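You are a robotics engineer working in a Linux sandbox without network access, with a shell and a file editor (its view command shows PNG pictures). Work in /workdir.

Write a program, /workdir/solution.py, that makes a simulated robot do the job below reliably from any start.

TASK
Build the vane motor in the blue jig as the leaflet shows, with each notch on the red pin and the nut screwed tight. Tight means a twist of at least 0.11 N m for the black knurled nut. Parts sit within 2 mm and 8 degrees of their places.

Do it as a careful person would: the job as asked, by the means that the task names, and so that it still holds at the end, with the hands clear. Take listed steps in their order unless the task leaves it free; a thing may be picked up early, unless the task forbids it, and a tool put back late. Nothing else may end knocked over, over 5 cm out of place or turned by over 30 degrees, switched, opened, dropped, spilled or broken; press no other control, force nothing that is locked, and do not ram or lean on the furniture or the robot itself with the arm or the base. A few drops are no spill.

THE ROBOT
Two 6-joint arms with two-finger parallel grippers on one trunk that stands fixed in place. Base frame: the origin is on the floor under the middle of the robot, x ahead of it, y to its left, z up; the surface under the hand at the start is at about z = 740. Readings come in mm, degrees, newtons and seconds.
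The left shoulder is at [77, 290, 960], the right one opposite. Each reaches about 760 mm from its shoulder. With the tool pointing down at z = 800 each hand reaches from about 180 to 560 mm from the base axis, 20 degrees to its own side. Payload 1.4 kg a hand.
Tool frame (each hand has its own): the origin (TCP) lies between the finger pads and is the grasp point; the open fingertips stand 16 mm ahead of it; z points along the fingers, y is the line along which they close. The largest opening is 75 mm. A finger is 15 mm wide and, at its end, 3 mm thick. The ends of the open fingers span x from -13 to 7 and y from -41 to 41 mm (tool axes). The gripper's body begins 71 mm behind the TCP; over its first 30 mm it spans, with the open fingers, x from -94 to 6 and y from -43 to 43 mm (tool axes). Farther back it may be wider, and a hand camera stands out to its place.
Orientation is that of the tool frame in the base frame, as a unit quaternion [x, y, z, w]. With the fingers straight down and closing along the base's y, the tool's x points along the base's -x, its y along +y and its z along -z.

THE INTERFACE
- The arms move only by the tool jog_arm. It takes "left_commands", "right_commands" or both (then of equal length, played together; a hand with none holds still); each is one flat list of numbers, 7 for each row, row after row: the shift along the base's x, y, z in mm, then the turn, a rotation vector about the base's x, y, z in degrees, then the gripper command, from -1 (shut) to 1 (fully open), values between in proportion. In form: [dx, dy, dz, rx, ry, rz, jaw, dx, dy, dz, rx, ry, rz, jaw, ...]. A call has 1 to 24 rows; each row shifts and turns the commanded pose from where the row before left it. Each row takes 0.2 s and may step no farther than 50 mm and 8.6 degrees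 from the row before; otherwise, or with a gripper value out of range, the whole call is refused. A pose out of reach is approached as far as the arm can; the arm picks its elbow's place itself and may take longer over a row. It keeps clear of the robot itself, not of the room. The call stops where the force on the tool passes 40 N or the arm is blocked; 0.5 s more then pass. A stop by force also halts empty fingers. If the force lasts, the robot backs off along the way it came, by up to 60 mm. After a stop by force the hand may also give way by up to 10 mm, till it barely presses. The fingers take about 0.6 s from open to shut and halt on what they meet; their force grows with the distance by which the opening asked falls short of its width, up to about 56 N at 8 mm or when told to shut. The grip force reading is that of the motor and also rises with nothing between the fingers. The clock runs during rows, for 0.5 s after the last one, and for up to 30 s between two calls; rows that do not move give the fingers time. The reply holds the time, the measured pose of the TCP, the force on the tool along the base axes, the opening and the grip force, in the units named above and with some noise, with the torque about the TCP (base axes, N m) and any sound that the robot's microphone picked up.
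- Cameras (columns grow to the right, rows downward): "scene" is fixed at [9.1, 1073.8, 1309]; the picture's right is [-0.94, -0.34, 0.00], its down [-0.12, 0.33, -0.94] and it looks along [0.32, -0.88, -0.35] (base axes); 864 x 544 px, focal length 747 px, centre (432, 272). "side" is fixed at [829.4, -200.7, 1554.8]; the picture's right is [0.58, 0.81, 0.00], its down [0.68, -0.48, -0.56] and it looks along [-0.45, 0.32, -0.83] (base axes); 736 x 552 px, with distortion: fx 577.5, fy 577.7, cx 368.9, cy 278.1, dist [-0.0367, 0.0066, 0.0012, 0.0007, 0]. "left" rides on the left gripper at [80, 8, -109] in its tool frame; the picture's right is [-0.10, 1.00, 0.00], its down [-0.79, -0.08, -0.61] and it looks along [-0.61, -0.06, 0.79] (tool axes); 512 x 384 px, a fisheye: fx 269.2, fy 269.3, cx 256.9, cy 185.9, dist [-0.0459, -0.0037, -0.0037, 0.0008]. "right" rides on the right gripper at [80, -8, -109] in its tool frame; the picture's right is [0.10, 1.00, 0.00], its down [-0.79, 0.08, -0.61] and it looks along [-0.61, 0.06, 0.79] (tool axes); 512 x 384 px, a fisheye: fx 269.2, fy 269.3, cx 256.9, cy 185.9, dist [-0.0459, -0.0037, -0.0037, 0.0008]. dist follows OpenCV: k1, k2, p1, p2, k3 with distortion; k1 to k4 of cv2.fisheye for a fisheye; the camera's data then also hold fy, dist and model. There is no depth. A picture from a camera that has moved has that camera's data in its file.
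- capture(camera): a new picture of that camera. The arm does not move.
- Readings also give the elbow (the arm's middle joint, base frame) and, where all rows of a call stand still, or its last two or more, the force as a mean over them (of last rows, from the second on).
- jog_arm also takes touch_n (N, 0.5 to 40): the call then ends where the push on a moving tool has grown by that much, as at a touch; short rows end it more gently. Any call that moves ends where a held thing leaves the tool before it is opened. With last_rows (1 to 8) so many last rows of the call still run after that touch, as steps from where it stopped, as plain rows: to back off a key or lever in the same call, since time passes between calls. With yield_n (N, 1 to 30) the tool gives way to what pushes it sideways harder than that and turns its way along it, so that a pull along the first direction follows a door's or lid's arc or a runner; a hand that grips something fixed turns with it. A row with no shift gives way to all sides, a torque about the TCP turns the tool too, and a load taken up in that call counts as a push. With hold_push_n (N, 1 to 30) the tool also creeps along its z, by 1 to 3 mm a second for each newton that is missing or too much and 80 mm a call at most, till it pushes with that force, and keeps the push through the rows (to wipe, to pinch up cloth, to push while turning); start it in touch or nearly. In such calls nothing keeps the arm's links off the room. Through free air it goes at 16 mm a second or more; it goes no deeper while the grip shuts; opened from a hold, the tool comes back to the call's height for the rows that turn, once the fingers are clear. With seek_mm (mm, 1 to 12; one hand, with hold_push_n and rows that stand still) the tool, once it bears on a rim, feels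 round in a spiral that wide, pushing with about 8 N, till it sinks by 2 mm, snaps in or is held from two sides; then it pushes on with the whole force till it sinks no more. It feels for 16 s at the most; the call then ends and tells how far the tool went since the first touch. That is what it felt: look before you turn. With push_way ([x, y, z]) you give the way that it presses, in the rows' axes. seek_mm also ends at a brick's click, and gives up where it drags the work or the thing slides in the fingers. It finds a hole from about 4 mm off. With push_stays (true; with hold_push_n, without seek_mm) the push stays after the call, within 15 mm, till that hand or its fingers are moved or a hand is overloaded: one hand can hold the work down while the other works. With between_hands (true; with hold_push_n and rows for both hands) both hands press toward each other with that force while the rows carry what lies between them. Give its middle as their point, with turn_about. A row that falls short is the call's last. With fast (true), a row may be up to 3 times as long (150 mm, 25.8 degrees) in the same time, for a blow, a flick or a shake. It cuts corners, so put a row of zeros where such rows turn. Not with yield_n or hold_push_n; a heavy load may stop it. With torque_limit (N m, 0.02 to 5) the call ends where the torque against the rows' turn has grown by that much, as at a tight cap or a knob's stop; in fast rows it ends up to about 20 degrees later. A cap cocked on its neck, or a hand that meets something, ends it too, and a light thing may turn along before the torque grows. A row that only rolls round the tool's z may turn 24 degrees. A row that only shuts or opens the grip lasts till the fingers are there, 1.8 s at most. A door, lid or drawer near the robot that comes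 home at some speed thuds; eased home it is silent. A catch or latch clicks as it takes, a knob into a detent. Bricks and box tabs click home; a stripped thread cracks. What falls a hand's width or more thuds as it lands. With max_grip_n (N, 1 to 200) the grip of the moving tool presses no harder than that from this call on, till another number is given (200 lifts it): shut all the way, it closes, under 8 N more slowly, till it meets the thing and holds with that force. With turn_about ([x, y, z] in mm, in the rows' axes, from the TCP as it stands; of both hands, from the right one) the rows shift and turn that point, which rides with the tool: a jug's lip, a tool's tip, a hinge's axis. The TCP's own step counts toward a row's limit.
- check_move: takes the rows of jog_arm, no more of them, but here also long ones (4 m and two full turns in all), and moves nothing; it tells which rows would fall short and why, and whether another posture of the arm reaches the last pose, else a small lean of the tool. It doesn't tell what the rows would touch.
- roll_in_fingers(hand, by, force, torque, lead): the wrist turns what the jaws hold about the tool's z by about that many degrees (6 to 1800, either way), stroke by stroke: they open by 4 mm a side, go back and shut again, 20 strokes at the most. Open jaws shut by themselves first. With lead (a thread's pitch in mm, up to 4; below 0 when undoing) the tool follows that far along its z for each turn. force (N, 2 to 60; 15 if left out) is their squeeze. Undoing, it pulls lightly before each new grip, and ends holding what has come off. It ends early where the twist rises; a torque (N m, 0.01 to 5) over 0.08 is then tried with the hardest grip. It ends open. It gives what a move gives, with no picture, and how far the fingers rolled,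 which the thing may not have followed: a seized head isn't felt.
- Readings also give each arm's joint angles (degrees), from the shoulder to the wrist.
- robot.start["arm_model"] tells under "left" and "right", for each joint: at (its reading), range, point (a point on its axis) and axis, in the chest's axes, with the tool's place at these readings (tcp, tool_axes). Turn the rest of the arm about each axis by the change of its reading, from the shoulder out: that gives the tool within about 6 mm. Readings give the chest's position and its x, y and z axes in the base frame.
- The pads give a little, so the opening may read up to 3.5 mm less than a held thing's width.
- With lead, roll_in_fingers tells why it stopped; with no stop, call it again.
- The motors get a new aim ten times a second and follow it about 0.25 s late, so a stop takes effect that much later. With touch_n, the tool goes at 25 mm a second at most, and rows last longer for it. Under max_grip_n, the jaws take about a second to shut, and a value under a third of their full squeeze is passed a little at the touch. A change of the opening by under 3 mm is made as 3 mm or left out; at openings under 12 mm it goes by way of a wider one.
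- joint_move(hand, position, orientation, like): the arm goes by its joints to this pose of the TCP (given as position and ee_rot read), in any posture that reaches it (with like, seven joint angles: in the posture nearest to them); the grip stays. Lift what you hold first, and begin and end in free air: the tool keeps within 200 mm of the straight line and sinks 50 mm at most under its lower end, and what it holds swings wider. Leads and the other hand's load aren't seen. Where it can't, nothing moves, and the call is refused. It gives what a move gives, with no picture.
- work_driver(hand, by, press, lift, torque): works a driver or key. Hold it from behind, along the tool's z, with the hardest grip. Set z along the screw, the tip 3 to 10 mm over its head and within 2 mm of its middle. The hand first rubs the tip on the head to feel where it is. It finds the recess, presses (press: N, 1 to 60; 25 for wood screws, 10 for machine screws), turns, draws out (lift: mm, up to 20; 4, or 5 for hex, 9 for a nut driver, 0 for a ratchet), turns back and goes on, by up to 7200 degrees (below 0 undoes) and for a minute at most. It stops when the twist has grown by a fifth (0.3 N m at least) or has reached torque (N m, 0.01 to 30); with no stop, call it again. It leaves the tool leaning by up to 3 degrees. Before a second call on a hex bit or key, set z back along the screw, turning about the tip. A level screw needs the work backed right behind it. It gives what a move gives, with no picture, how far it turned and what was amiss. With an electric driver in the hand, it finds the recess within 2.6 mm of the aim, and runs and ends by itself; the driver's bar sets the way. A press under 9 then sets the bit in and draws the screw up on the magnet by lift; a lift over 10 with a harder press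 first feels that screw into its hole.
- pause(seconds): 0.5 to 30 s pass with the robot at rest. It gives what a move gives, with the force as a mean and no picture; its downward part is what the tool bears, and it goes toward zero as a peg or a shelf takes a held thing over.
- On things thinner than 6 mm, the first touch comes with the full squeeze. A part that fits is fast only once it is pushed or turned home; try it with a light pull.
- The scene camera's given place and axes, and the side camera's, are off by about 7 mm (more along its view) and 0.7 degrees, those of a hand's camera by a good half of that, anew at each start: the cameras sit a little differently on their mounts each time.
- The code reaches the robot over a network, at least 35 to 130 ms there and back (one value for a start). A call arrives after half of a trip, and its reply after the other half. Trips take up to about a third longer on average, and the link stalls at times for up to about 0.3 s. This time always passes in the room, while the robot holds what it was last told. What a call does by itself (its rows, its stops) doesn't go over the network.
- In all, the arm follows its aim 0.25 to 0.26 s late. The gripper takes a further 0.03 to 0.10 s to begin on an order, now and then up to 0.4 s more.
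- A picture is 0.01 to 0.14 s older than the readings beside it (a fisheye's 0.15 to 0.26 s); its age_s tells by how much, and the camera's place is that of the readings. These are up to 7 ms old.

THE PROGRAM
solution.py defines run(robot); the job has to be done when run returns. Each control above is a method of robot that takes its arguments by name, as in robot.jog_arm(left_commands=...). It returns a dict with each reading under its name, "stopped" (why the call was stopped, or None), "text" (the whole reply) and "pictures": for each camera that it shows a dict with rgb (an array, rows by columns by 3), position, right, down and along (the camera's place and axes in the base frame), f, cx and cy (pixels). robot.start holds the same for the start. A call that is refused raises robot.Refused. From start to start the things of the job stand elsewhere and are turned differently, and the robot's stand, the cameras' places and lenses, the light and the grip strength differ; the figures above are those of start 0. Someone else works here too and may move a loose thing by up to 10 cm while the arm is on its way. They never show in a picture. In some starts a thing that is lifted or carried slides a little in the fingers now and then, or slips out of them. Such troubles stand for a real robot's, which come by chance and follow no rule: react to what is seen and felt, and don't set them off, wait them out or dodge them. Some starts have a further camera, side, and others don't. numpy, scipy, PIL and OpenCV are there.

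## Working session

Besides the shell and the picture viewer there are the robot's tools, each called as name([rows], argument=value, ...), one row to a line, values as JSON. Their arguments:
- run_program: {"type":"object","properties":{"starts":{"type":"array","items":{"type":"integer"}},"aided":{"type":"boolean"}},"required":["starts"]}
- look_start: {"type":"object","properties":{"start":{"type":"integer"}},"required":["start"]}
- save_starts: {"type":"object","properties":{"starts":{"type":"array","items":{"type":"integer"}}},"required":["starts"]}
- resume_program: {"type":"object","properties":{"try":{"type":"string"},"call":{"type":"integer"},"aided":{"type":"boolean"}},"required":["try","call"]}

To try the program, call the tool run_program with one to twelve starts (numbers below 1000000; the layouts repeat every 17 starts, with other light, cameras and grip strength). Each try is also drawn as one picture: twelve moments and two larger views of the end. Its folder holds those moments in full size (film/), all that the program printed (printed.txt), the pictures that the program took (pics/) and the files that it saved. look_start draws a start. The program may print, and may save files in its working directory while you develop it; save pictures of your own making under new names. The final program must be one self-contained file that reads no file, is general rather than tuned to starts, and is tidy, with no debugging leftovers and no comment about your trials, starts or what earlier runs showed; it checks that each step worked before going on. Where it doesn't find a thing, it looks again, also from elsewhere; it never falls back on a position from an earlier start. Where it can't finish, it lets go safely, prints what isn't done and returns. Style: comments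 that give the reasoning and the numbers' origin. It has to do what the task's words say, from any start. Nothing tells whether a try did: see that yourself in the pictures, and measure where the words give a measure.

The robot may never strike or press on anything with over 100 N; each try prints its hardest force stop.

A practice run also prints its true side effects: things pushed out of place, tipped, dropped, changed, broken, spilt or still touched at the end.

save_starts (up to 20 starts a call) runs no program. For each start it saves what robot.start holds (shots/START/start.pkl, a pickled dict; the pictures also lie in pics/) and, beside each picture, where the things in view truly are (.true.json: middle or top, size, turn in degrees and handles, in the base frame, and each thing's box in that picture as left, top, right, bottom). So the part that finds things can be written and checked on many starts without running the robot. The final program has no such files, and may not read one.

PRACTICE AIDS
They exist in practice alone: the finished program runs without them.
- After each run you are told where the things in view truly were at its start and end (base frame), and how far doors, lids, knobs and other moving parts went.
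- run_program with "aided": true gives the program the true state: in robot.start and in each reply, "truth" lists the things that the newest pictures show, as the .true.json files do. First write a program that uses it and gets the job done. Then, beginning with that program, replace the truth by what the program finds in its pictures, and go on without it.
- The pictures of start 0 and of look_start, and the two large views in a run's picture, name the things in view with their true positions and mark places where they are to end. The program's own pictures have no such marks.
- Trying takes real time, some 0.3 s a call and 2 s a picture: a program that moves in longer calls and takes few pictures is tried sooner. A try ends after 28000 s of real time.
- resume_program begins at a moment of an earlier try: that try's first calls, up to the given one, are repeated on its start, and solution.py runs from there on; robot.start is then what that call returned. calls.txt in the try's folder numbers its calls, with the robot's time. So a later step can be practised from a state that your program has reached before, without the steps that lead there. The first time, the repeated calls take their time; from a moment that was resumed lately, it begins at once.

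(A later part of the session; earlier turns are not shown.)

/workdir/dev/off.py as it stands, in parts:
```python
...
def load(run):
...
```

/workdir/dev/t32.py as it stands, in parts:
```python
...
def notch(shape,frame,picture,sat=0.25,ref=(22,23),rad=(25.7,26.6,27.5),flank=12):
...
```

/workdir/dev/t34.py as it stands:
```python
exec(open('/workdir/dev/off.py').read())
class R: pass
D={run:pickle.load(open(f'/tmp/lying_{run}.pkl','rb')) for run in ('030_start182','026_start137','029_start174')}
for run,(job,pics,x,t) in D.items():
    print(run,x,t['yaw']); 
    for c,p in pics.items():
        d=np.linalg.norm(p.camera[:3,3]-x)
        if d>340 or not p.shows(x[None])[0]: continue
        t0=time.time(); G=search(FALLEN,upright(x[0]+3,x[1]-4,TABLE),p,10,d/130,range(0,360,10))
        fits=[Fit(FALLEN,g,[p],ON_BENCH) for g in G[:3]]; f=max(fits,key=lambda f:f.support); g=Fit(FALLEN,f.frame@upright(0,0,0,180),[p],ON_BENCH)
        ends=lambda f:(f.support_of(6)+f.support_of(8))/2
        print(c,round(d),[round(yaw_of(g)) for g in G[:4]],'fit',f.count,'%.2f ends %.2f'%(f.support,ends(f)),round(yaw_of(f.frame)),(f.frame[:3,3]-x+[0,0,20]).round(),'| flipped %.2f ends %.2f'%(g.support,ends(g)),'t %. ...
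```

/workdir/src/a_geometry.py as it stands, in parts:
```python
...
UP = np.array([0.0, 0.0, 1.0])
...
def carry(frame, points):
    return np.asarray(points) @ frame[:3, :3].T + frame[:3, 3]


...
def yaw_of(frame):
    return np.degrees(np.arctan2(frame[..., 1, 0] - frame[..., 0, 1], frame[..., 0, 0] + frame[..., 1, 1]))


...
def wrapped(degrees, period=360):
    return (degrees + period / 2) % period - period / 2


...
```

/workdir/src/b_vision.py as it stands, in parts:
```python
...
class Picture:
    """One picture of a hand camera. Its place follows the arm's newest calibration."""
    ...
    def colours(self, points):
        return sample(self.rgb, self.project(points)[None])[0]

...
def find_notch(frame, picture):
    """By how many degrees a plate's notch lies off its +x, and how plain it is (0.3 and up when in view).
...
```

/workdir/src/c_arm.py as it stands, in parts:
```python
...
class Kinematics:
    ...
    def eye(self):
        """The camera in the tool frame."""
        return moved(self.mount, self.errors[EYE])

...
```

```bash
cd /workdir; cat dev/mock.py; cat dev/sum.py; ls dev runs; df -h /workdir | tail -1
```

```text
"""python3 dev/mock.py LAYOUT [key=value...]: flow test on a rough stand-in. slip=shape:when  move=shape  from=file.pkl"""
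exec(open('/workdir/dev/off.py').read())
import traceback,copy,os
opt=dict(a.split('=') for a in sys.argv[2:]); L=int(sys.argv[1]); rng=np.random.default_rng(int(opt.get('seed',0)))
COL={JIG:(40,90,200),BEARING:(200,200,200),LOWER_PLATE:(200,160,70),UPPER_PLATE:(200,160,70),CYLINDER:(50,50,55),ROTOR:(170,170,175),VANE:(90,30,20),NUT:(25,25,28),HOLDER:(235,235,230)}
def spans(p,o,d):
    with np.errstate(all='ignore'):
        a,b=(p.foot-o[2])/d[:,2],(p.top-o[2])/d[:,2]; T=[a,b]; q=o[:2]-p.at
        if p.round:
            A=(d[:,:2]**2).sum(1);B=d[:,:2]@q;D=np.sqrt(B*B-A*(q@q-p.half**2)); lo,hi=[(-B-D)/A],[(-B+D)/A]
        else:
            u,v=(-p.half-q)/d[:,:2],(p.half-q)/d[:,:2]; lo,hi=list(np.minimum(u,v).T),list(np.maximum(u,v).T)
        t0=np.max([np.minimum(a,b)]+lo,0);t1=np.min([np.maximum(a,b)]+hi,0)
        return np.where(t0<t1,t0 if p.mode=='add' else t1,np.inf)
class Mock:
    class Refused(Exception): pass
    def __init__(s):
        st,log,_=pickle.load(open(f'/workdir/runs/{SURVEYS[L]}/log.pkl','rb')); s.start=dict(st); s.clock=0
        s.things=things_of([r.get('truth') for _,_,r in log]); j=ck(SURVEYS[L],len(log)).bench.calibration.jig
        H=[t for t in s.things if t.shape is HOLDER][0]; s.things=[t for t in s.things if t.shape is not VANE]+[Thing(VANE,H.frame@upright(x,0,4,90)) for x in VANE_SLOTS]
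        s.jig=upright(round(j[0,3]+6,-1),round(j[1,3],-1),740,90); s.things.append(Thing(JIG,s.jig)); s.H=H; s.A={}; s.fired=set(); s.screw=0
        for h in('left','right'):
            a=s.A[h]=Kinematics(st,h); a.errors=ERROR_SIZES*rng.normal(size=21)*.4; a.q=a.zero.copy(); a.aimq=a.q.copy(); a.cmd=a.chain(a.q)[0]; a.open=75; a.held=None; a.grip=56
            l=st['pictures'][h]; v,u=np.indices((300,512))+.0; x,y=(u-l['cx'])/l['f'],(v-l['cy'])/l['fy']; r=np.hypot(x,y)+1e-9; th=np.linspace(0,1.4,500)
            th=np.interp(r,th*np.polyval([*l['dist'][::-1],1],th*th),th); a.rays=np.dstack([np.sin(th)*x/r,np.sin(th)*y/r,np.cos(th)])
    def reply(s,**k):
        r=dict(stopped=None,text='',clock=s.clock,**k)
        for h,a in s.A.items():
            T=a.chain(a.q)[0]; r.update({h+'_position':list(T[:3,3].round(1)),h+'_ee_rot':list(Rotation.from_matrix(T[:3,:3]).as_quat()),h+'_joint angles':list(np.insert(np.degrees(a.q),2,0).round(1)),h+'_grip_width':a.open,h+'_finger_force':a.grip,h+'_ft_force':[0,0,0],h+'_mean force':[0,0,0],h+'_ft_torque':[0,0,0]})
        return r
    def floor(s,t,f):
        l=inverse(s.jig)@f; inj=[o for o in s.things if o is not t and o.shape is not JIG and apart(o.frame,s.jig)<25]; n=len(inj)
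        if apart(f,s.jig)>45:
            h=inverse(s.H.frame)@f
            if HOLDER.covers(h[:3,3]): return (744 if t.shape is VANE and min(abs(h[0,3]-np.array(VANE_SLOTS)))<2 else 750.7),None
            return 740,None
        if t.shape is VANE:
            R=[o for o in inj if o.shape is ROTOR][0]; sl=min((R.frame@upright(0,0,26.2,y)@pose((14.7,0,0)) for y in range(0,360,90)),key=lambda x:apart(x,f))
            return (774.2,sl) if apart(sl,f)<4 and abs(wrapped(yaw_of(sl)-yaw_of(f),180))<8 and (s.luck or t.frame[2,3]<797) else (797.5,None)
        seat=STEPS[n][1]; z=740+seat.frame[2,3]; per=PARTS[t.shape].period
        ok=np.hypot(*l[:2,3])<4.5 and (not per or abs(wrapped(yaw_of(l),per))<5) and (s.luck or t.frame[2,3]<z+seat.gate-.5)
        if t.shape is NUT: z=z-min(8,s.screw/360*1.25)
        return (z,s.jig) if ok else (740+seat.frame[2,3]+seat.gate,None)
    def drop(s,a,away=0):
        t=a.held[0]; a.held=None
        if away: t.frame=pose((*rng.normal(size=2)*away,0))@t.frame
        z,c=s.floor(t,t.frame); t.frame=upright(*(t.frame if c is None else c)[:2,3],z,yaw_of(t.frame)); t.c=c
    def row(s,a,row):
        if np.linalg.norm(row[:3])>50 or np.linalg.norm(row[3:6])>8.6 or abs(row[6])>1: raise s.Refused('row %s'%row)
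        a.cmd=moved(a.cmd,np.r_[row[:3],np.radians(row[3:6])]); a.aimq,ok=a.solve(a.cmd,a.aimq); assert ok,'unreachable'
        q0=a.q; a.f=getattr(a,'f',a.q); aim=a.aimq-(PARTS[a.held[0].shape].weight if a.held else 0)*a.chain(a.q)[1][2]/STIFFNESS; want=np.clip(a.f,aim-TRAIL*.9,aim+TRAIL*.9); a.f=a.f+(want-a.f)*[1,1,1,.55,.55,.55]; a.q=a.f.copy()
        w=(row[6]+1)*37.5; T=a.truly(a.q)
        if a.held and w>a.open: s.drop(a)
        if a.held:
            t,G=a.held; f=T@G; z,c=s.floor(t,f)
            if t.shape is NUT and c is not None and t.frame[2,3]<z+3:
                d=-wrapped(yaw_of(f)-yaw_of(t.frame))
                if s.screw+d>2304 and d>0: a.q[5]=q0[5]; s.tight=True
                else: s.screw=max(0,s.screw+d)
            if getattr(t,'c',None) is not None and t.frame[2,3]<s.floor(t,pose((6,6,0))@t.c)[0]-.5:
                a.q=a.joints_for(pose((*(t.c[:2,3]-f[:2,3]),0))@T)[0]; T=a.truly(a.q); f=T@G; z,c=s.floor(t,f)
            if f[2,3]<z<t.frame[2,3]+8:
                a.q[1]+=(z-f[2,3])/a.chain(a.q)[1][2,1]
                if c is None: a.f=a.q.copy()
                else: T=a.truly(a.q); a.q=a.joints_for(pose((*(c[:2,3]-(T@G)[:2,3]),0))@T)[0]
            t.frame=a.truly(a.q)@G; t.c=c
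            key=t.shape.name.split()[-1]
            if opt.get('slip')==key and key not in s.fired and t.frame[2,3]>790: s.fired.add(key); s.drop(a,15); print('MOCK slipped',t.frame[:3,3]); a.open=0
        elif w<a.open:
            for t in s.things:
                G=inverse(T)@t.frame
                if t.shape in PARTS:
                    p=PARTS[t.shape]; m=carry(G,[0,0,min(p.top,p.tips+2)])
                    if abs(m[0])<10 and abs(m[1])<a.open/2-p.width/2+2 and 0<m[2]<18.5 and w<p.width<a.open+2:
                        G[1,3]=0; a.held=t,G; w=p.width-1.3; t.c=None; break
            a.open=w
        else: a.open=w
        if not a.held and a.open<75:
            for t in s.things:
                if t.shape is not VANE and Fingers(a.open).clearance(carry(inverse(T)@t.frame,t.shape.points))<-2.5 and ('hit',id(t)) not in s.fired: s.fired.add(('hit',id(t))); print('MOCK hit',t.shape.name)
        if 'move' in opt and 'move' not in s.fired and s.calls>=35:
            t=[t for t in s.things if t.shape.name.split()[-1]==opt['move']][0]; s.fired.add('move')
            while True:
                f=pose((*rng.uniform(-70,70,2),0))@t.frame
                if not any(o.shape.covers(carry(inverse(o.frame)@f,t.shape.points),5).any() for o in s.things if o is not t): break
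            t.frame=f@upright(0,0,0,40); print('MOCK moved',f[:3,3])
    calls=0
    def jog_arm(s,left_commands=None,right_commands=None,**k):
        s.calls+=1; s.luck=rng.random()<.6
        for h,c in(('left',left_commands),('right',right_commands)):
            if c is not None:
                rows=np.reshape(c,(-1,7)); assert 1<=len(rows)<=24 and np.isfinite(rows).all(); s.A[h].grip=min(56,k.get('max_grip_n',s.A[h].grip))
                for r in [*rows]+[np.r_[np.zeros(6),rows[-1,6]]]*3: 
                    s.tight=False; s.row(s.A[h],r); s.clock+=.2
                    if s.tight and 'torque_limit' in k:
                        a=s.A[h]; a.f=a.q.copy(); a.cmd=a.chain(a.q)[0]; r=s.reply(); r['stopped']='the torque grew'; return r
        return s.reply()
    def pause(s,seconds): s.calls+=1; s.clock+=seconds; return s.reply()
    def joint_move(s,hand,position,orientation,like=None):
        s.calls+=1; a=s.A[hand]; a.cmd=pose(position,Rotation.from_quat(orientation).as_matrix()); return s.reply()
    def capture(s,camera):
        s.calls+=1; a=s.A[camera]; T=a.truly(a.q); C=T@a.eye(); D=a.rays@C[:3,:3].T; im=np.zeros((384,512,3),np.float32); im[:]=(95,125,105); Z=np.full((300,512),np.inf)
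        for t in s.things:
            I=inverse(t.frame); o=carry(I,C[:3,3]); mid=carry(t.frame,(t.shape.low+t.shape.high)/2)-C[:3,3]; R=np.linalg.norm(t.shape.high-t.shape.low)/2
            sel=np.nonzero(D@mid>np.sqrt(max(0,mid@mid-R*R))); d=D[sel]@I[:3,:3].T
            if not len(d): continue
            best=np.full(len(d),np.inf)
            for p in t.shape.prisms:
                if p.mode=='paint': continue
                tt=spans(p,o,d); k=np.flatnonzero((tt<best)&(tt>0)); k=k[t.shape.holds(o+d[k]*(tt[k,None]+.01))]; best[k]=tt[k]
            k=best<Z[sel]; P=o+d[k]*(best[k,None]+.01); c=np.tile(np.float32(COL[t.shape]),(len(P),1)); r=np.hypot(P[:,0],P[:,1])
            top=~t.shape.holds(P+[0,0,.03]); side=~t.shape.holds(P+[.03,0,0])|~t.shape.holds(P-[.03,0,0])
            if t.shape is BEARING: c[top&(r>8.4)&(r<11.8)]=(230,120,70)
            if t.shape is JIG: c[P[:,2]>23.9]=(190,190,190); c[(P[:,2]>23.9)&(P[:,0]>0)]=(210,30,30)
            c*=np.where(top,.78+.22*np.cos(P[:,2]*.9)**2,np.where(side,.5,.62))[:,None]; ix=sel[0][k],sel[1][k]; im[ix]=c; Z[ix]=best[k]
        P=Picture.__new__(Picture); P.lens=s.start['pictures'][camera]; im=im.astype(np.uint8)
        for side in(1,-1):
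            co=P.through_lens(carry(inverse(a.eye()),Fingers(a.open).corners(side)))
            for k in range(0,len(co)-3,3): cv2.fillConvexPoly(im,cv2.convexHull(np.int32(co[k:k+6]*16)),(30,30,32),8,4)
        im=np.clip(cv2.GaussianBlur(im.astype(np.float32),(0,0),.7)+rng.normal(size=im.shape)*1.2,0,255).astype(np.uint8); s.last=im
        return {'pictures':{camera:dict(P.lens,rgb=im)}}
class LOG: notes=[];log=[(0,0,{})];base=0
RESUME=None
def checkpoint(job): pass
def _sf(self,p):
    p.locate(); a=M.A[p.arm.hand]
    class F: frame=p.camera@inverse(a.eye()); information=np.diag(1/spread(.1,.1)**2)
    self.add(p,F,False)
Calibration.see_fingers=_sf
M=Mock(); M.log=LOG.log; t0=time.time()
try: run(M)
except BaseException: traceback.print_exc()
print('MOCK calls',M.calls,'clock',round(M.clock),'cpu',round(time.time()-t0),'screw',round(M.screw),[(t.shape.name,(inverse(M.jig)@t.frame)[:3,3].round().tolist()) for t in M.things if apart(t.frame,M.jig)<30])
cv2.imwrite('/workdir/pics/mock.png',M.last[...,::-1])
"""sum.py RUN...: one line per move; -s: one line per run"""
import sys,re,glob
short='-s' in sys.argv
for run in [r for a in sys.argv[1:] if a!='-s' for r in sorted(glob.glob('/workdir/runs/'+a+'*'))]:
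    T=open(run+'/trace.txt').read(); n=int(run.split('start')[-1]); print('####',run.split('/')[-1],'L',n%17,end=' ' if short else '\n')
    for b in T.split('\n== ')[1:]:
        h=b.split('\n')[0]; m=re.match(r'(.*) call (\d+) (\w)\w+ \((-?\d+), (-?[\d.]{1,3})\d*\) cost (\S+)',h)
        pl=re.findall(r'placed (\d+) (\S+) \[([^\]]*)\]',b); bad=[l[:130] for l in b.split('\n') if l.startswith(('!!','Not done'))]
        if short: print(''.join(w[0] for w in m[1].split())+str(b.count('  peck') or b.count('  stroke'))+'a'*b.count('askew')+'+'*(len(pl)-1),*['\n   @%s %s\n  '%(m[2],x) for x in bad],end=' ')
        else: print(m[1],m[2],m[3],m[4],m[5],'c',m[6],'at',b.count('   at '),'peck',b.count('  peck'),'ask',b.count('askew'),*(['pl',len(pl),pl[-1][1],re.sub(' +',' ',pl[-1][2])] if pl else []),*bad)
    print()
dev:
acc.py
calls.py
dims.pkl
ed.py
eng.py
exp1.py
exp2.py
exp3.py
expbase.py
g_s0.pkl
g_s5.pkl
geo.py
geoW.pkl
kin.py
layouts.pkl
mk.sh
mock.py
moves.py
notch.pkl
notched.pkl
off.py
ov.py
p1.py
p2.py
p3.py
p4.py
p5.py
plan.py
sfm.py
sfm_s0.pkl
sfm_s5.pkl
slides.py
st.py
sum.py
t1.py
t10.py
t11.py
t12.py
t13.py
t14.py
t15.py
t16.py
t17.py
t18.py
t2.py
t20.py
t21.py
t22.py
t23.py
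t24.py
t25.py
t26.py
t27.py
t28.py
t29.py
t3.py
t30.py
t31.py
t32.py
t33.py
t34.py
t35.py
t36.py
t37.py
t38.py
t39.py
t4.py
t40.py
t41.py
t42.py
t43.py
t44.py
t45.py
t46.py
t5.py
t6.py
t7.py
t8.py
t9.py
v1.py
wrap.py
x1.py
x2.py
x3.py
x4.py
x5.py
x6.py
x7.py
x8.py

runs:
002_start0
003_start0
003_start5
004_start0
004_start5
005_start0
006_start0
006_start1
006_start10
006_start12
006_start2
006_start4
007_start0
007_start5
008_start0
009_start0
010_start0
011_start0
012_start0
013_start0
014_start5
015_start102
015_start103
015_start104
015_start105
015_start106
015_start107
015_start108
015_start109
015_start110
016_start111
016_start112
016_start113
016_start114
016_start115
016_start116
016_start117
016_start118
017_start0
017_start5
018_start0
018_start5
019_start0
019_start5
020_start0
020_start5
021_start0
021_start5
022_start5
023_start5
024_start5
025_start119
025_start122
025_start124
025_start129
026_start137
026_start138
026_start140
026_start143
026_start147
026_start149
027_start147
028_start154
028_start157
028_start159
028_start161
029_start162
029_start165
029_start167
029_start168
029_start174
029_start176
030_start169
030_start170
030_start175
030_start177
030_start178
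030_start180
030_start182
030_start191
/dev/vda        252G  7.4G   74G  10% /
```

```bash
cd /workdir; cat > dev/t47.py <<'E'
exec(open('/workdir/dev/off.py').read())
cases=pickle.load(open('/workdir/dev/notch.pkl','rb'))
def pic(c):
    p=Picture.__new__(Picture); p.rgb=c['rgb'].astype(np.float32); p.free=c['free'].astype(np.float32); p.camera=c['camera']; p.lens=c['lens']; return p
R={}
print({k:(v if np.size(v)<3 else '') for k,v in cases[0].items()})
for c in cases:
    if 'plate' not in c['shape']: continue
    a,q=find_notch(c['frame'],pic(c)); R.setdefault(min(c['n'],2),[]).append((wrapped(yaw_of(c['frame'])+a-c['truth']),q))
for k,v in sorted(R.items()):
    v=np.array(v); e=v[:,0]
    print(k,len(v),'med %.1f p50 %.1f p90 %.1f >3: %d >12: %d'%(np.median(e),*np.percentile(abs(e),[50,90]),(abs(e)>3).sum(),(abs(e)>12).sum()),'q',np.percentile(v[abs(e)<=3,1],[0,5,25,50]),'bad',v[abs(e)>3].round(2).tolist())
E
python3 dev/t47.py
```

```text
{'run': '026_start137', 'call': 60, 'shape': 'lower plate', 'frame': '', 'before': np.float64(93.00024931051597), 'truth': np.float64(94.77817079342677), 'n': 1, 'old': np.float64(94.23111837034166), 'rgb': '', 'free': '', 'camera': '', 'lens': {'position': array([332.8, 153.9, 962.3]), 'right': array([-0.93,  0.36,  0.02]), 'down': array([0.3 , 0.75, 0.59]), 'along': array([ 0.2 ,  0.56, -0.8 ]), 'f': 269.2, 'cx': 256.9, 'cy': 185.9, 'fy': 269.3, 'dist': array([-0.05, -0.  , -0.  ,  0.  ]), 'model': 'fisheye', 'age_s': 0.244}}
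1 66 med -0.1 p50 0.3 p90 0.8 >3: 0 >12: 0 q [0.34 0.37 0.42 0.52] bad []
2 123 med -0.0 p50 0.4 p90 1.0 >3: 2 >12: 2 q [0.29 0.33 0.4  0.49] bad [[53.94, 0.07], [82.7, 0.13]]
```

```bash
cd /workdir; cat dev/slides.py; python3 dev/slides.py 030 029 2>&1 | cut -c1-200 | head -50
```

```text
import sys,glob,re,numpy as np
for run in [r for a in sys.argv[1:] for r in sorted(glob.glob('/workdir/runs/'+a+'*'))]:
    T=open(run+'/trace.txt').read()
    for b in T.split('\n== ')[1:]:
        name=b.split(' call')[0]; call=b.split()[len(name.split())+1]
        if name=='vane': continue
        H=re.findall(r'   held (\d+) (\S+) \[([^\]]*)\] total \[[^\]]*\] ?(anew)?',b)
        for k,(n,s,v,a) in enumerate(H[1:]):
            v=np.array(v.split(),float)
            if a or np.abs(v[:3]).max()>1.5 or np.abs(v[3:]).max()>3:
                print(run[-12:],name,call,'look',k+1,s,'prev',H[k][1],v,'across %.1f along %.1f'%(v[0]*.84+v[2]*.54,-v[0]*.54+v[2]*.84),a)
                break
030_start169 bearing 52 look 1 0.82 prev 0.91 [-0.2  0.2 -0.1  0.3  0.5 -0.1] across -0.2 along 0.0 anew
030_start169 lower plate 73 look 3 0.38 prev 0.81 [ 0.7 -0.3  0.3 -0.2 16.  -0.3] across 0.8 along -0.1 anew
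030_start170 bearing 34 look 1 0.79 prev 0.77 [-0.4  0.1 -0.2  0.2  0.4 -0.1] across -0.4 along 0.0 anew
030_start170 upper plate 275 look 1 0.8 prev 0.77 [ 1.6 -0.1  1.5  0.2 -0.9 -0.2] across 2.2 along 0.4 
030_start170 bearing 321 look 1 0.68 prev 0.65 [-0.4 -0.4 -0.3 -0.1  0.3  0.1] across -0.5 along -0.0 anew
030_start175 bearing 36 look 2 0.69 prev 0.77 [ 0.1 -0.1  0.1  0.4 -1.2 -0.2] across 0.1 along 0.0 anew
030_start177 rotor 86 look 3 0.75 prev 0.76 [-0.9 -0.3 -0.2  0.6 -1.3 -0.3] across -0.9 along 0.3 anew
030_start178 nut 243 look 2 0.58 prev 0.62 [-2.9  0.1  3.2  0.4 -1.  -0.2] across -0.7 along 4.3 anew
030_start178 nut 292 look 2 0.6 prev 0.64 [-0.9 -0.2  1.9 -0.4  1.5  0.2] across 0.3 along 2.1 anew
030_start178 nut 319 look 1 0.53 prev 0.67 [ 0.6 -0.  -0.1 -0.1  6.7  0. ] across 0.5 along -0.4 anew
030_start180 bearing 42 look 5 0.75 prev 0.81 [-0.9 -0.   0.3  0.3 -4.6 -0.3] across -0.6 along 0.7 anew
030_start180 lower plate 78 look 8 0.72 prev 0.73 [-0.  -0.1 -0.9  0.6 -3.9  0.2] across -0.5 along -0.8 
030_start180 bearing 417 look 1 0.68 prev 0.8 [-2.2  0.2  3.7 -0.1 -1.3  0.1] across 0.2 along 4.3 anew
030_start180 nut 447 look 4 0.61 prev 0.57 [ 1.1 -0.1  0.3 -0.1  5.   0. ] across 1.1 along -0.3 anew
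030_start182 bearing 36 look 2 0.76 prev 0.88 [-0.3  0.  -0.2  0.5  0.1 -0.2] across -0.4 along -0.0 anew
029_start162 bearing 36 look 3 0.71 prev 0.8 [-0.4  0.2 -0.2  0.   0.8 -0. ] across -0.4 along 0.0 anew
029_start162 upper plate 200 look 2 0.81 prev 0.83 [ 1.4 -0.1  1.2  0.1  2.7 -0.7] across 1.8 along 0.3 anew
029_start167 bearing 36 look 2 0.82 prev 0.94 [-0.5  0.1 -0.2  0.6  1.2 -0.4] across -0.5 along 0.1 anew
029_start167 bearing 227 look 2 0.78 prev 0.62 [-1.2 -0.   1.8  0.2  0.8 -0.2] across -0.0 along 2.2 anew
029_start167 nut 277 look 3 0.78 prev 0.76 [-0.9  0.  -0.1 -0.  -4.7 -0. ] across -0.8 along 0.4 anew
029_start168 bearing 252 look 3 0.69 prev 0.76 [-0.2 -0.  -0.1  1.1  0.4 -0.9] across -0.2 along 0.0 anew
```

```bash
cd /workdir; cat > dev/t48.py <<'E'
exec(open('/workdir/dev/off.py').read())
ims=[]
for run in sorted(glob.glob('/workdir/runs/0[23]*')):
    if int(run.split('/')[-1][:3])<25: continue
    st,log,notes=pickle.load(open(run+'/log.pkl','rb'))
    for n in notes:
        if n[0]=='placed' and n[2]=='nut':
            name,k,r=log[n[1]-1]
            if name!='capture': continue
            p=Picture.__new__(Picture); p.lens=r['pictures'][k['camera']]; p.rgb=p.lens['rgb'].astype(np.float32); p.camera=np.eye(4)
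            F=n[3]; a=np.radians(np.arange(0,360,10)); C=np.c_[np.cos(a),np.sin(a),0*a]
            top=np.median(p.colours(carry(F,9*C+16*UP)),0); plate=p.colours(carry(F,24*C-11*UP)); pl=np.percentile(plate,75,axis=0)
            tr=[(t['centre'][2]) for t in r.get('truth',[]) if 'nut' in t['name']]
            print(run[-12:],n[1],top.round(),pl.round(),'ratio %.2f'%(top[0]/pl[0]),'warm %.2f'%np.log((top[0]+8)/(top[2]+8)),'plate warm %.2f'%np.log((pl[0]+8)/(pl[2]+8)),tr)
E
python3 dev/t48.py
```

```text
025_start119 343 [34. 33. 35.] [154. 130.  66.] ratio 0.22 warm -0.03 plate warm 0.78 [827.0]
025_start122 275 [19. 19. 22.] [115.  94.  48.] ratio 0.16 warm -0.12 plate warm 0.78 [827.0]
025_start124 263 [27. 25. 27.] [152. 121.  64.] ratio 0.18 warm -0.00 plate warm 0.80 [827.0]
025_start129 352 [44. 42. 42.] [157. 129.  66.] ratio 0.28 warm 0.04 plate warm 0.81 [827.0]
025_start129 354 [58. 52. 50.] [162. 129.  64.] ratio 0.36 warm 0.13 plate warm 0.86 [827.0]
026_start138 276 [29. 30. 36.] [179. 148.  83.] ratio 0.16 warm -0.15 plate warm 0.73 [827.0]
026_start143 438 [55. 51. 54.] [221. 176.  92.] ratio 0.25 warm 0.00 plate warm 0.83 [827.0]
026_start147 347 [32. 29. 28.] [194. 151.  71.] ratio 0.16 warm 0.10 plate warm 0.94 [827.0]
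026_start149 260 [61. 61. 63.] [221. 208. 121.] ratio 0.28 warm -0.03 plate warm 0.58 [827.0]
026_start149 262 [39. 40. 42.] [209. 178.  95.] ratio 0.19 warm -0.07 plate warm 0.75 [827.0]
028_start154 333 [30. 31. 35.] [174. 151.  80.] ratio 0.17 warm -0.13 plate warm 0.73 [827.0]
028_start161 263 [72. 66. 68.] [238. 194. 102.] ratio 0.30 warm 0.05 plate warm 0.81 [827.0]
029_start162 260 [35. 38. 44.] [180. 158.  86.] ratio 0.19 warm -0.20 plate warm 0.69 [827.0]
029_start165 331 [170. 174. 185.] [233. 232. 229.] ratio 0.73 warm -0.08 plate warm 0.01 [827.0]
029_start167 296 [36. 35. 39.] [213. 174.  92.] ratio 0.17 warm -0.07 plate warm 0.79 [827.0]
029_start168 303 [39. 41. 45.] [164. 141.  82.] ratio 0.24 warm -0.11 plate warm 0.65 [827.0]
029_start176 337 [16. 17. 18.] [91. 75. 35.] ratio 0.18 warm -0.06 plate warm 0.84 [827.0]
030_start169 361 [44. 46. 51.] [227. 197. 107.] ratio 0.19 warm -0.13 plate warm 0.72 [827.0]
030_start170 404 [37. 37. 43.] [158. 130.  76.] ratio 0.24 warm -0.12 plate warm 0.68 [827.0]
030_start175 293 [34. 35. 40.] [240. 237. 166.] ratio 0.14 warm -0.14 plate warm 0.36 [827.0]
030_start177 300 [37. 38. 41.] [167. 140.  79.] ratio 0.22 warm -0.08 plate warm 0.70 [827.0]
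030_start178 270 [243. 226. 147.] [244. 238. 159.] ratio 0.99 warm 0.48 plate warm 0.41 []
030_start178 272 [167. 145. 104.] [249. 224. 133.] ratio 0.67 warm 0.44 plate warm 0.60 []
030_start178 274 [117. 134. 132.] [242. 211. 122.] ratio 0.48 warm -0.11 plate warm 0.66 []
030_start178 276 [129. 105.  77.] [227. 207. 125.] ratio 0.57 warm 0.48 plate warm 0.57 []
030_start178 312 [96. 96. 83.] [254. 233. 136.] ratio 0.38 warm 0.13 plate warm 0.60 [819.0]
030_start178 314 [46. 48. 53.] [236. 210. 123.] ratio 0.19 warm -0.13 plate warm 0.62 [819.0]
030_start178 316 [105. 121. 118.] [214. 186. 109.] ratio 0.49 warm -0.11 plate warm 0.64 [819.0]
030_start178 318 [53. 56. 60.] [245. 221. 134.] ratio 0.22 warm -0.11 plate warm 0.58 [819.0]
030_start178 346 [89. 81. 74.] [193. 167.  94.] ratio 0.46 warm 0.17 plate warm 0.68 [819.0]
030_start178 348 [32. 33. 38.] [240. 213. 124.] ratio 0.13 warm -0.14 plate warm 0.63 [819.0]
030_start180 483 [42. 43. 48.] [197. 166.  89.] ratio 0.21 warm -0.12 plate warm 0.75 [827.0]
030_start180 485 [58. 58. 62.] [222. 187.  99.] ratio 0.26 warm -0.06 plate warm 0.77 [827.0]
030_start191 271 [38. 39. 42.] [184. 156.  80.] ratio 0.20 warm -0.10 plate warm 0.78 [827.0]
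```

```bash
cd /workdir; python3 dev/t34.py 2>&1 | cut -c1-160; python3 dev/t33.py 2>&1 | cut -c1-300 | tail -8
```

```text
030_start182 [ 425.92 -207.56  760.  ] -46.0
79 212 [-40, 50, 140, -130] fit 162 0.78 ends 0.81 46 [10. -1.  0.] | flipped 0.61 ends 0.57 t 0.4
81 212 [-40, -30, 140, -50] fit 178 0.30 ends 0.15 -35 [ 13. -13.  -1.] | flipped 0.25 ends 0.09 t 0.4
83 212 [-40, -30, 140, -130] fit 180 0.30 ends 0.14 -35 [ 13. -13.  -0.] | flipped 0.28 ends 0.09 t 0.3
88 234 [40, -140, -130, 50] fit 174 0.77 ends 0.57 45 [11. -1. -0.] | flipped 0.76 ends 0.48 t 0.3
90 250 [-130, -50, 50, -140] fit 141 0.69 ends 0.56 -134 [10. -3. -1.] | flipped 0.59 ends 0.60 t 0.3
93 330 [-130, 50, -140, -120] fit 132 0.81 ends 0.70 -136 [ 6. -8.  0.] | flipped 0.81 ends 0.60 t 0.2
95 330 [-130, 50, -120, -140] fit 141 0.82 ends 0.67 -135 [ 6. -7.  1.] | flipped 0.83 ends 0.60 t 0.2
97 302 [-140, 40, -130, 50] fit 327 0.73 ends 0.74 -135 [  7. -10.  -1.] | flipped 0.70 ends 0.73 t 0.3
99 254 [-140, 50, 40, -130] fit 139 0.51 ends 0.65 49 [ 6. -5.  1.] | flipped 0.75 ends 0.62 t 0.3
104 318 [60, -140, -120, -30] fit 318 0.59 ends 0.59 -135 [12. -3. -0.] | flipped 0.60 ends 0.71 t 0.3
106 268 [40, 130, -40, -50] fit 249 0.70 ends 0.48 46 [11. -5. -0.] | flipped 0.65 ends 0.43 t 0.2
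120 315 [50, 40, -140, -130] fit 349 0.68 ends 0.77 46 [10.  0. -0.] | flipped 0.61 ends 0.63 t 0.3
122 256 [-130, 50, -140, 40] fit 144 0.79 ends 0.74 -135 [10. -2. -0.] | flipped 0.76 ends 0.68 t 0.3
126 310 [60, -130, 50, -120] fit 170 0.46 ends 0.16 58 [ 8.  3. -0.] | flipped 0.52 ends 0.52 t 0.2
026_start137 [559.4  -90.57 760.  ] 16.0
88 262 [100, 110, -70, -80] fit 161 0.75 ends 0.67 106 [ 3.  3. -0.] | flipped 0.72 ends 0.60 t 0.2
90 248 [-70, 110, -80, 120] fit 131 0.74 ends 0.73 107 [ 4.  1. -3.] | flipped 0.66 ends 0.62 t 0.3
92 312 [110, 100, -80, -70] fit 330 0.65 ends 0.61 106 [ 4. -3. -2.] | flipped 0.64 ends 0.56 t 0.3
95 236 [-80, 100, 110, -70] fit 155 0.76 ends 0.66 -77 [ 2. -3. -1.] | flipped 0.72 ends 0.32 t 0.3
100 331 [100, -80, 110, -70] fit 310 0.66 ends 0.35 -78 [ 2. -3. -0.] | flipped 0.72 ends 0.38 t 0.3
102 242 [-70, -80, 110, 100] fit 158 0.76 ends 0.66 -74 [ 2. -2.  0.] | flipped 0.73 ends 0.66 t 0.3
114 233 [20, -150, 30, -70] fit 115 0.62 ends 0.07 34 [-4. -3. -1.] | flipped 0.62 ends 0.06 t 0.2
118 334 [-170, 10, 90, 110] fit 128 0.61 ends 0.15 -176 [  8. -12.  -0.] | flipped 0.60 ends 0.17 t 0.2
120 323 [-80, 100, -90, 40] fit 265 0.67 ends 0.43 -88 [ 0. -9. -2.] | flipped 0.66 ends 0.38 t 0.2
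122 293 [-70, -80, 110, -90] fit 288 0.83 ends 0.84 -74 [ 7. -3. -2.] | flipped 0.79 ends 0.84 t 0.3
124 305 [-70, 110, -80, 100] fit 225 0.74 ends 0.32 -79 [ 4. -0. -2.] | flipped 0.70 ends 0.28 t 0.2
128 329 [-80, 110, -160, 20] fit 314 0.71 ends 0.72 -79 [ 2. -3.  1.] | flipped 0.71 ends 0.75 t 0.2
132 305 [110, 100, -90, -80] fit 292 0.77 ends 0.32 109 [ 4. -1. -0.] | flipped 0.77 ends 0.27 t 0.3
029_start174 [234.59 203.57 760.  ] -8.0
17 293 [80, -100, 90, -90] fit 347 0.69 ends 0.69 -96 [-4. -2. -2.] | flipped 0.67 ends 0.67 t 0.3
32 270 [-100, 80, 70, 90] fit 140 0.71 ends 0.33 -98 [-3.  3.  2.] | flipped 0.80 ends 0.32 t 0.2
34 308 [-100, 80, -110, -90] fit 344 0.67 ends 0.68 84 [-2. -0.  0.] | flipped 0.62 ends 0.64 t 0.3
36 308 [-100, 80, -110, 90] fit 341 0.63 ends 0.61 -96 [-3.  1. -1.] | flipped 0.64 ends 0.70 t 0.3
49 274 [-100, 80, -90, 90] fit 141 0.56 ends 0.29 -97 [-4. -2.  0.] | flipped 0.57 ends 0.38 t 0.2
51 248 [-100, 80, -110, 70] fit 159 0.80 ends 0.83 -97 [-5. -2.  0.] | flipped 0.78 ends 0.82 t 0.3
55 296 [80, -100, 90, -90] fit 347 0.65 ends 0.62 -95 [-4. -2. -2.] | flipped 0.62 ends 0.50 t 0.3
70 272 [-100, 80, 90, -110] fit 142 0.82 ends 0.25 82 [-3.  2.  2.] | flipped 0.84 ends 0.34 t 0.2
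72 310 [80, -100, 90, -90] fit 339 0.64 ends 0.73 84 [-3.  0. -1.] | flipped 0.63 ends 0.66 t 0.3
74 310 [80, -100, 90, -90] fit 341 0.62 ends 0.74 -96 [-4. -0. -1.] | flipped 0.61 ends 0.75 t 0.3
   cal right 693 0.93 [-2.5  1.8 -0.8 -0.4 -0.1  0.3]
   cal right 697 0.94 [-2.1  1.4 -0.6 -0.3 -0.1  0.3]
   cal right 595 0.94 [-1.3  2.4  2.   0.4  0.6 -0.2]
   cal right 629 0.94 [ 0.9 -0.1  2.1  0.2  0.4 -0.1]
   cal right 629 0.95 [ 0.7 -0.1  1.8  0.2  0.4 -0.1]
   cal right 554 0.86 [ 1.8 -0.5 -1.1  0.4  0.4 -0. ]
029_start174 [-18.41   7.57   0.  ] 30
[(248, 51), (270, 32), (272, 70), (274, 49), (293, 17), (296, 55), (308, 36), (308, 34), (310, 72), (310, 74), (351, 62), (378, 76), (379, 38), (423, 26), (482, 22), (501, 20)] {'name': 'slotted rotor', 'centre': [253.0, 196.0, 760.0], 'size': [40.0, 40.0, 76.0], 'yaw': -8.0, 'tilt': 90, 'foot_top_z
```

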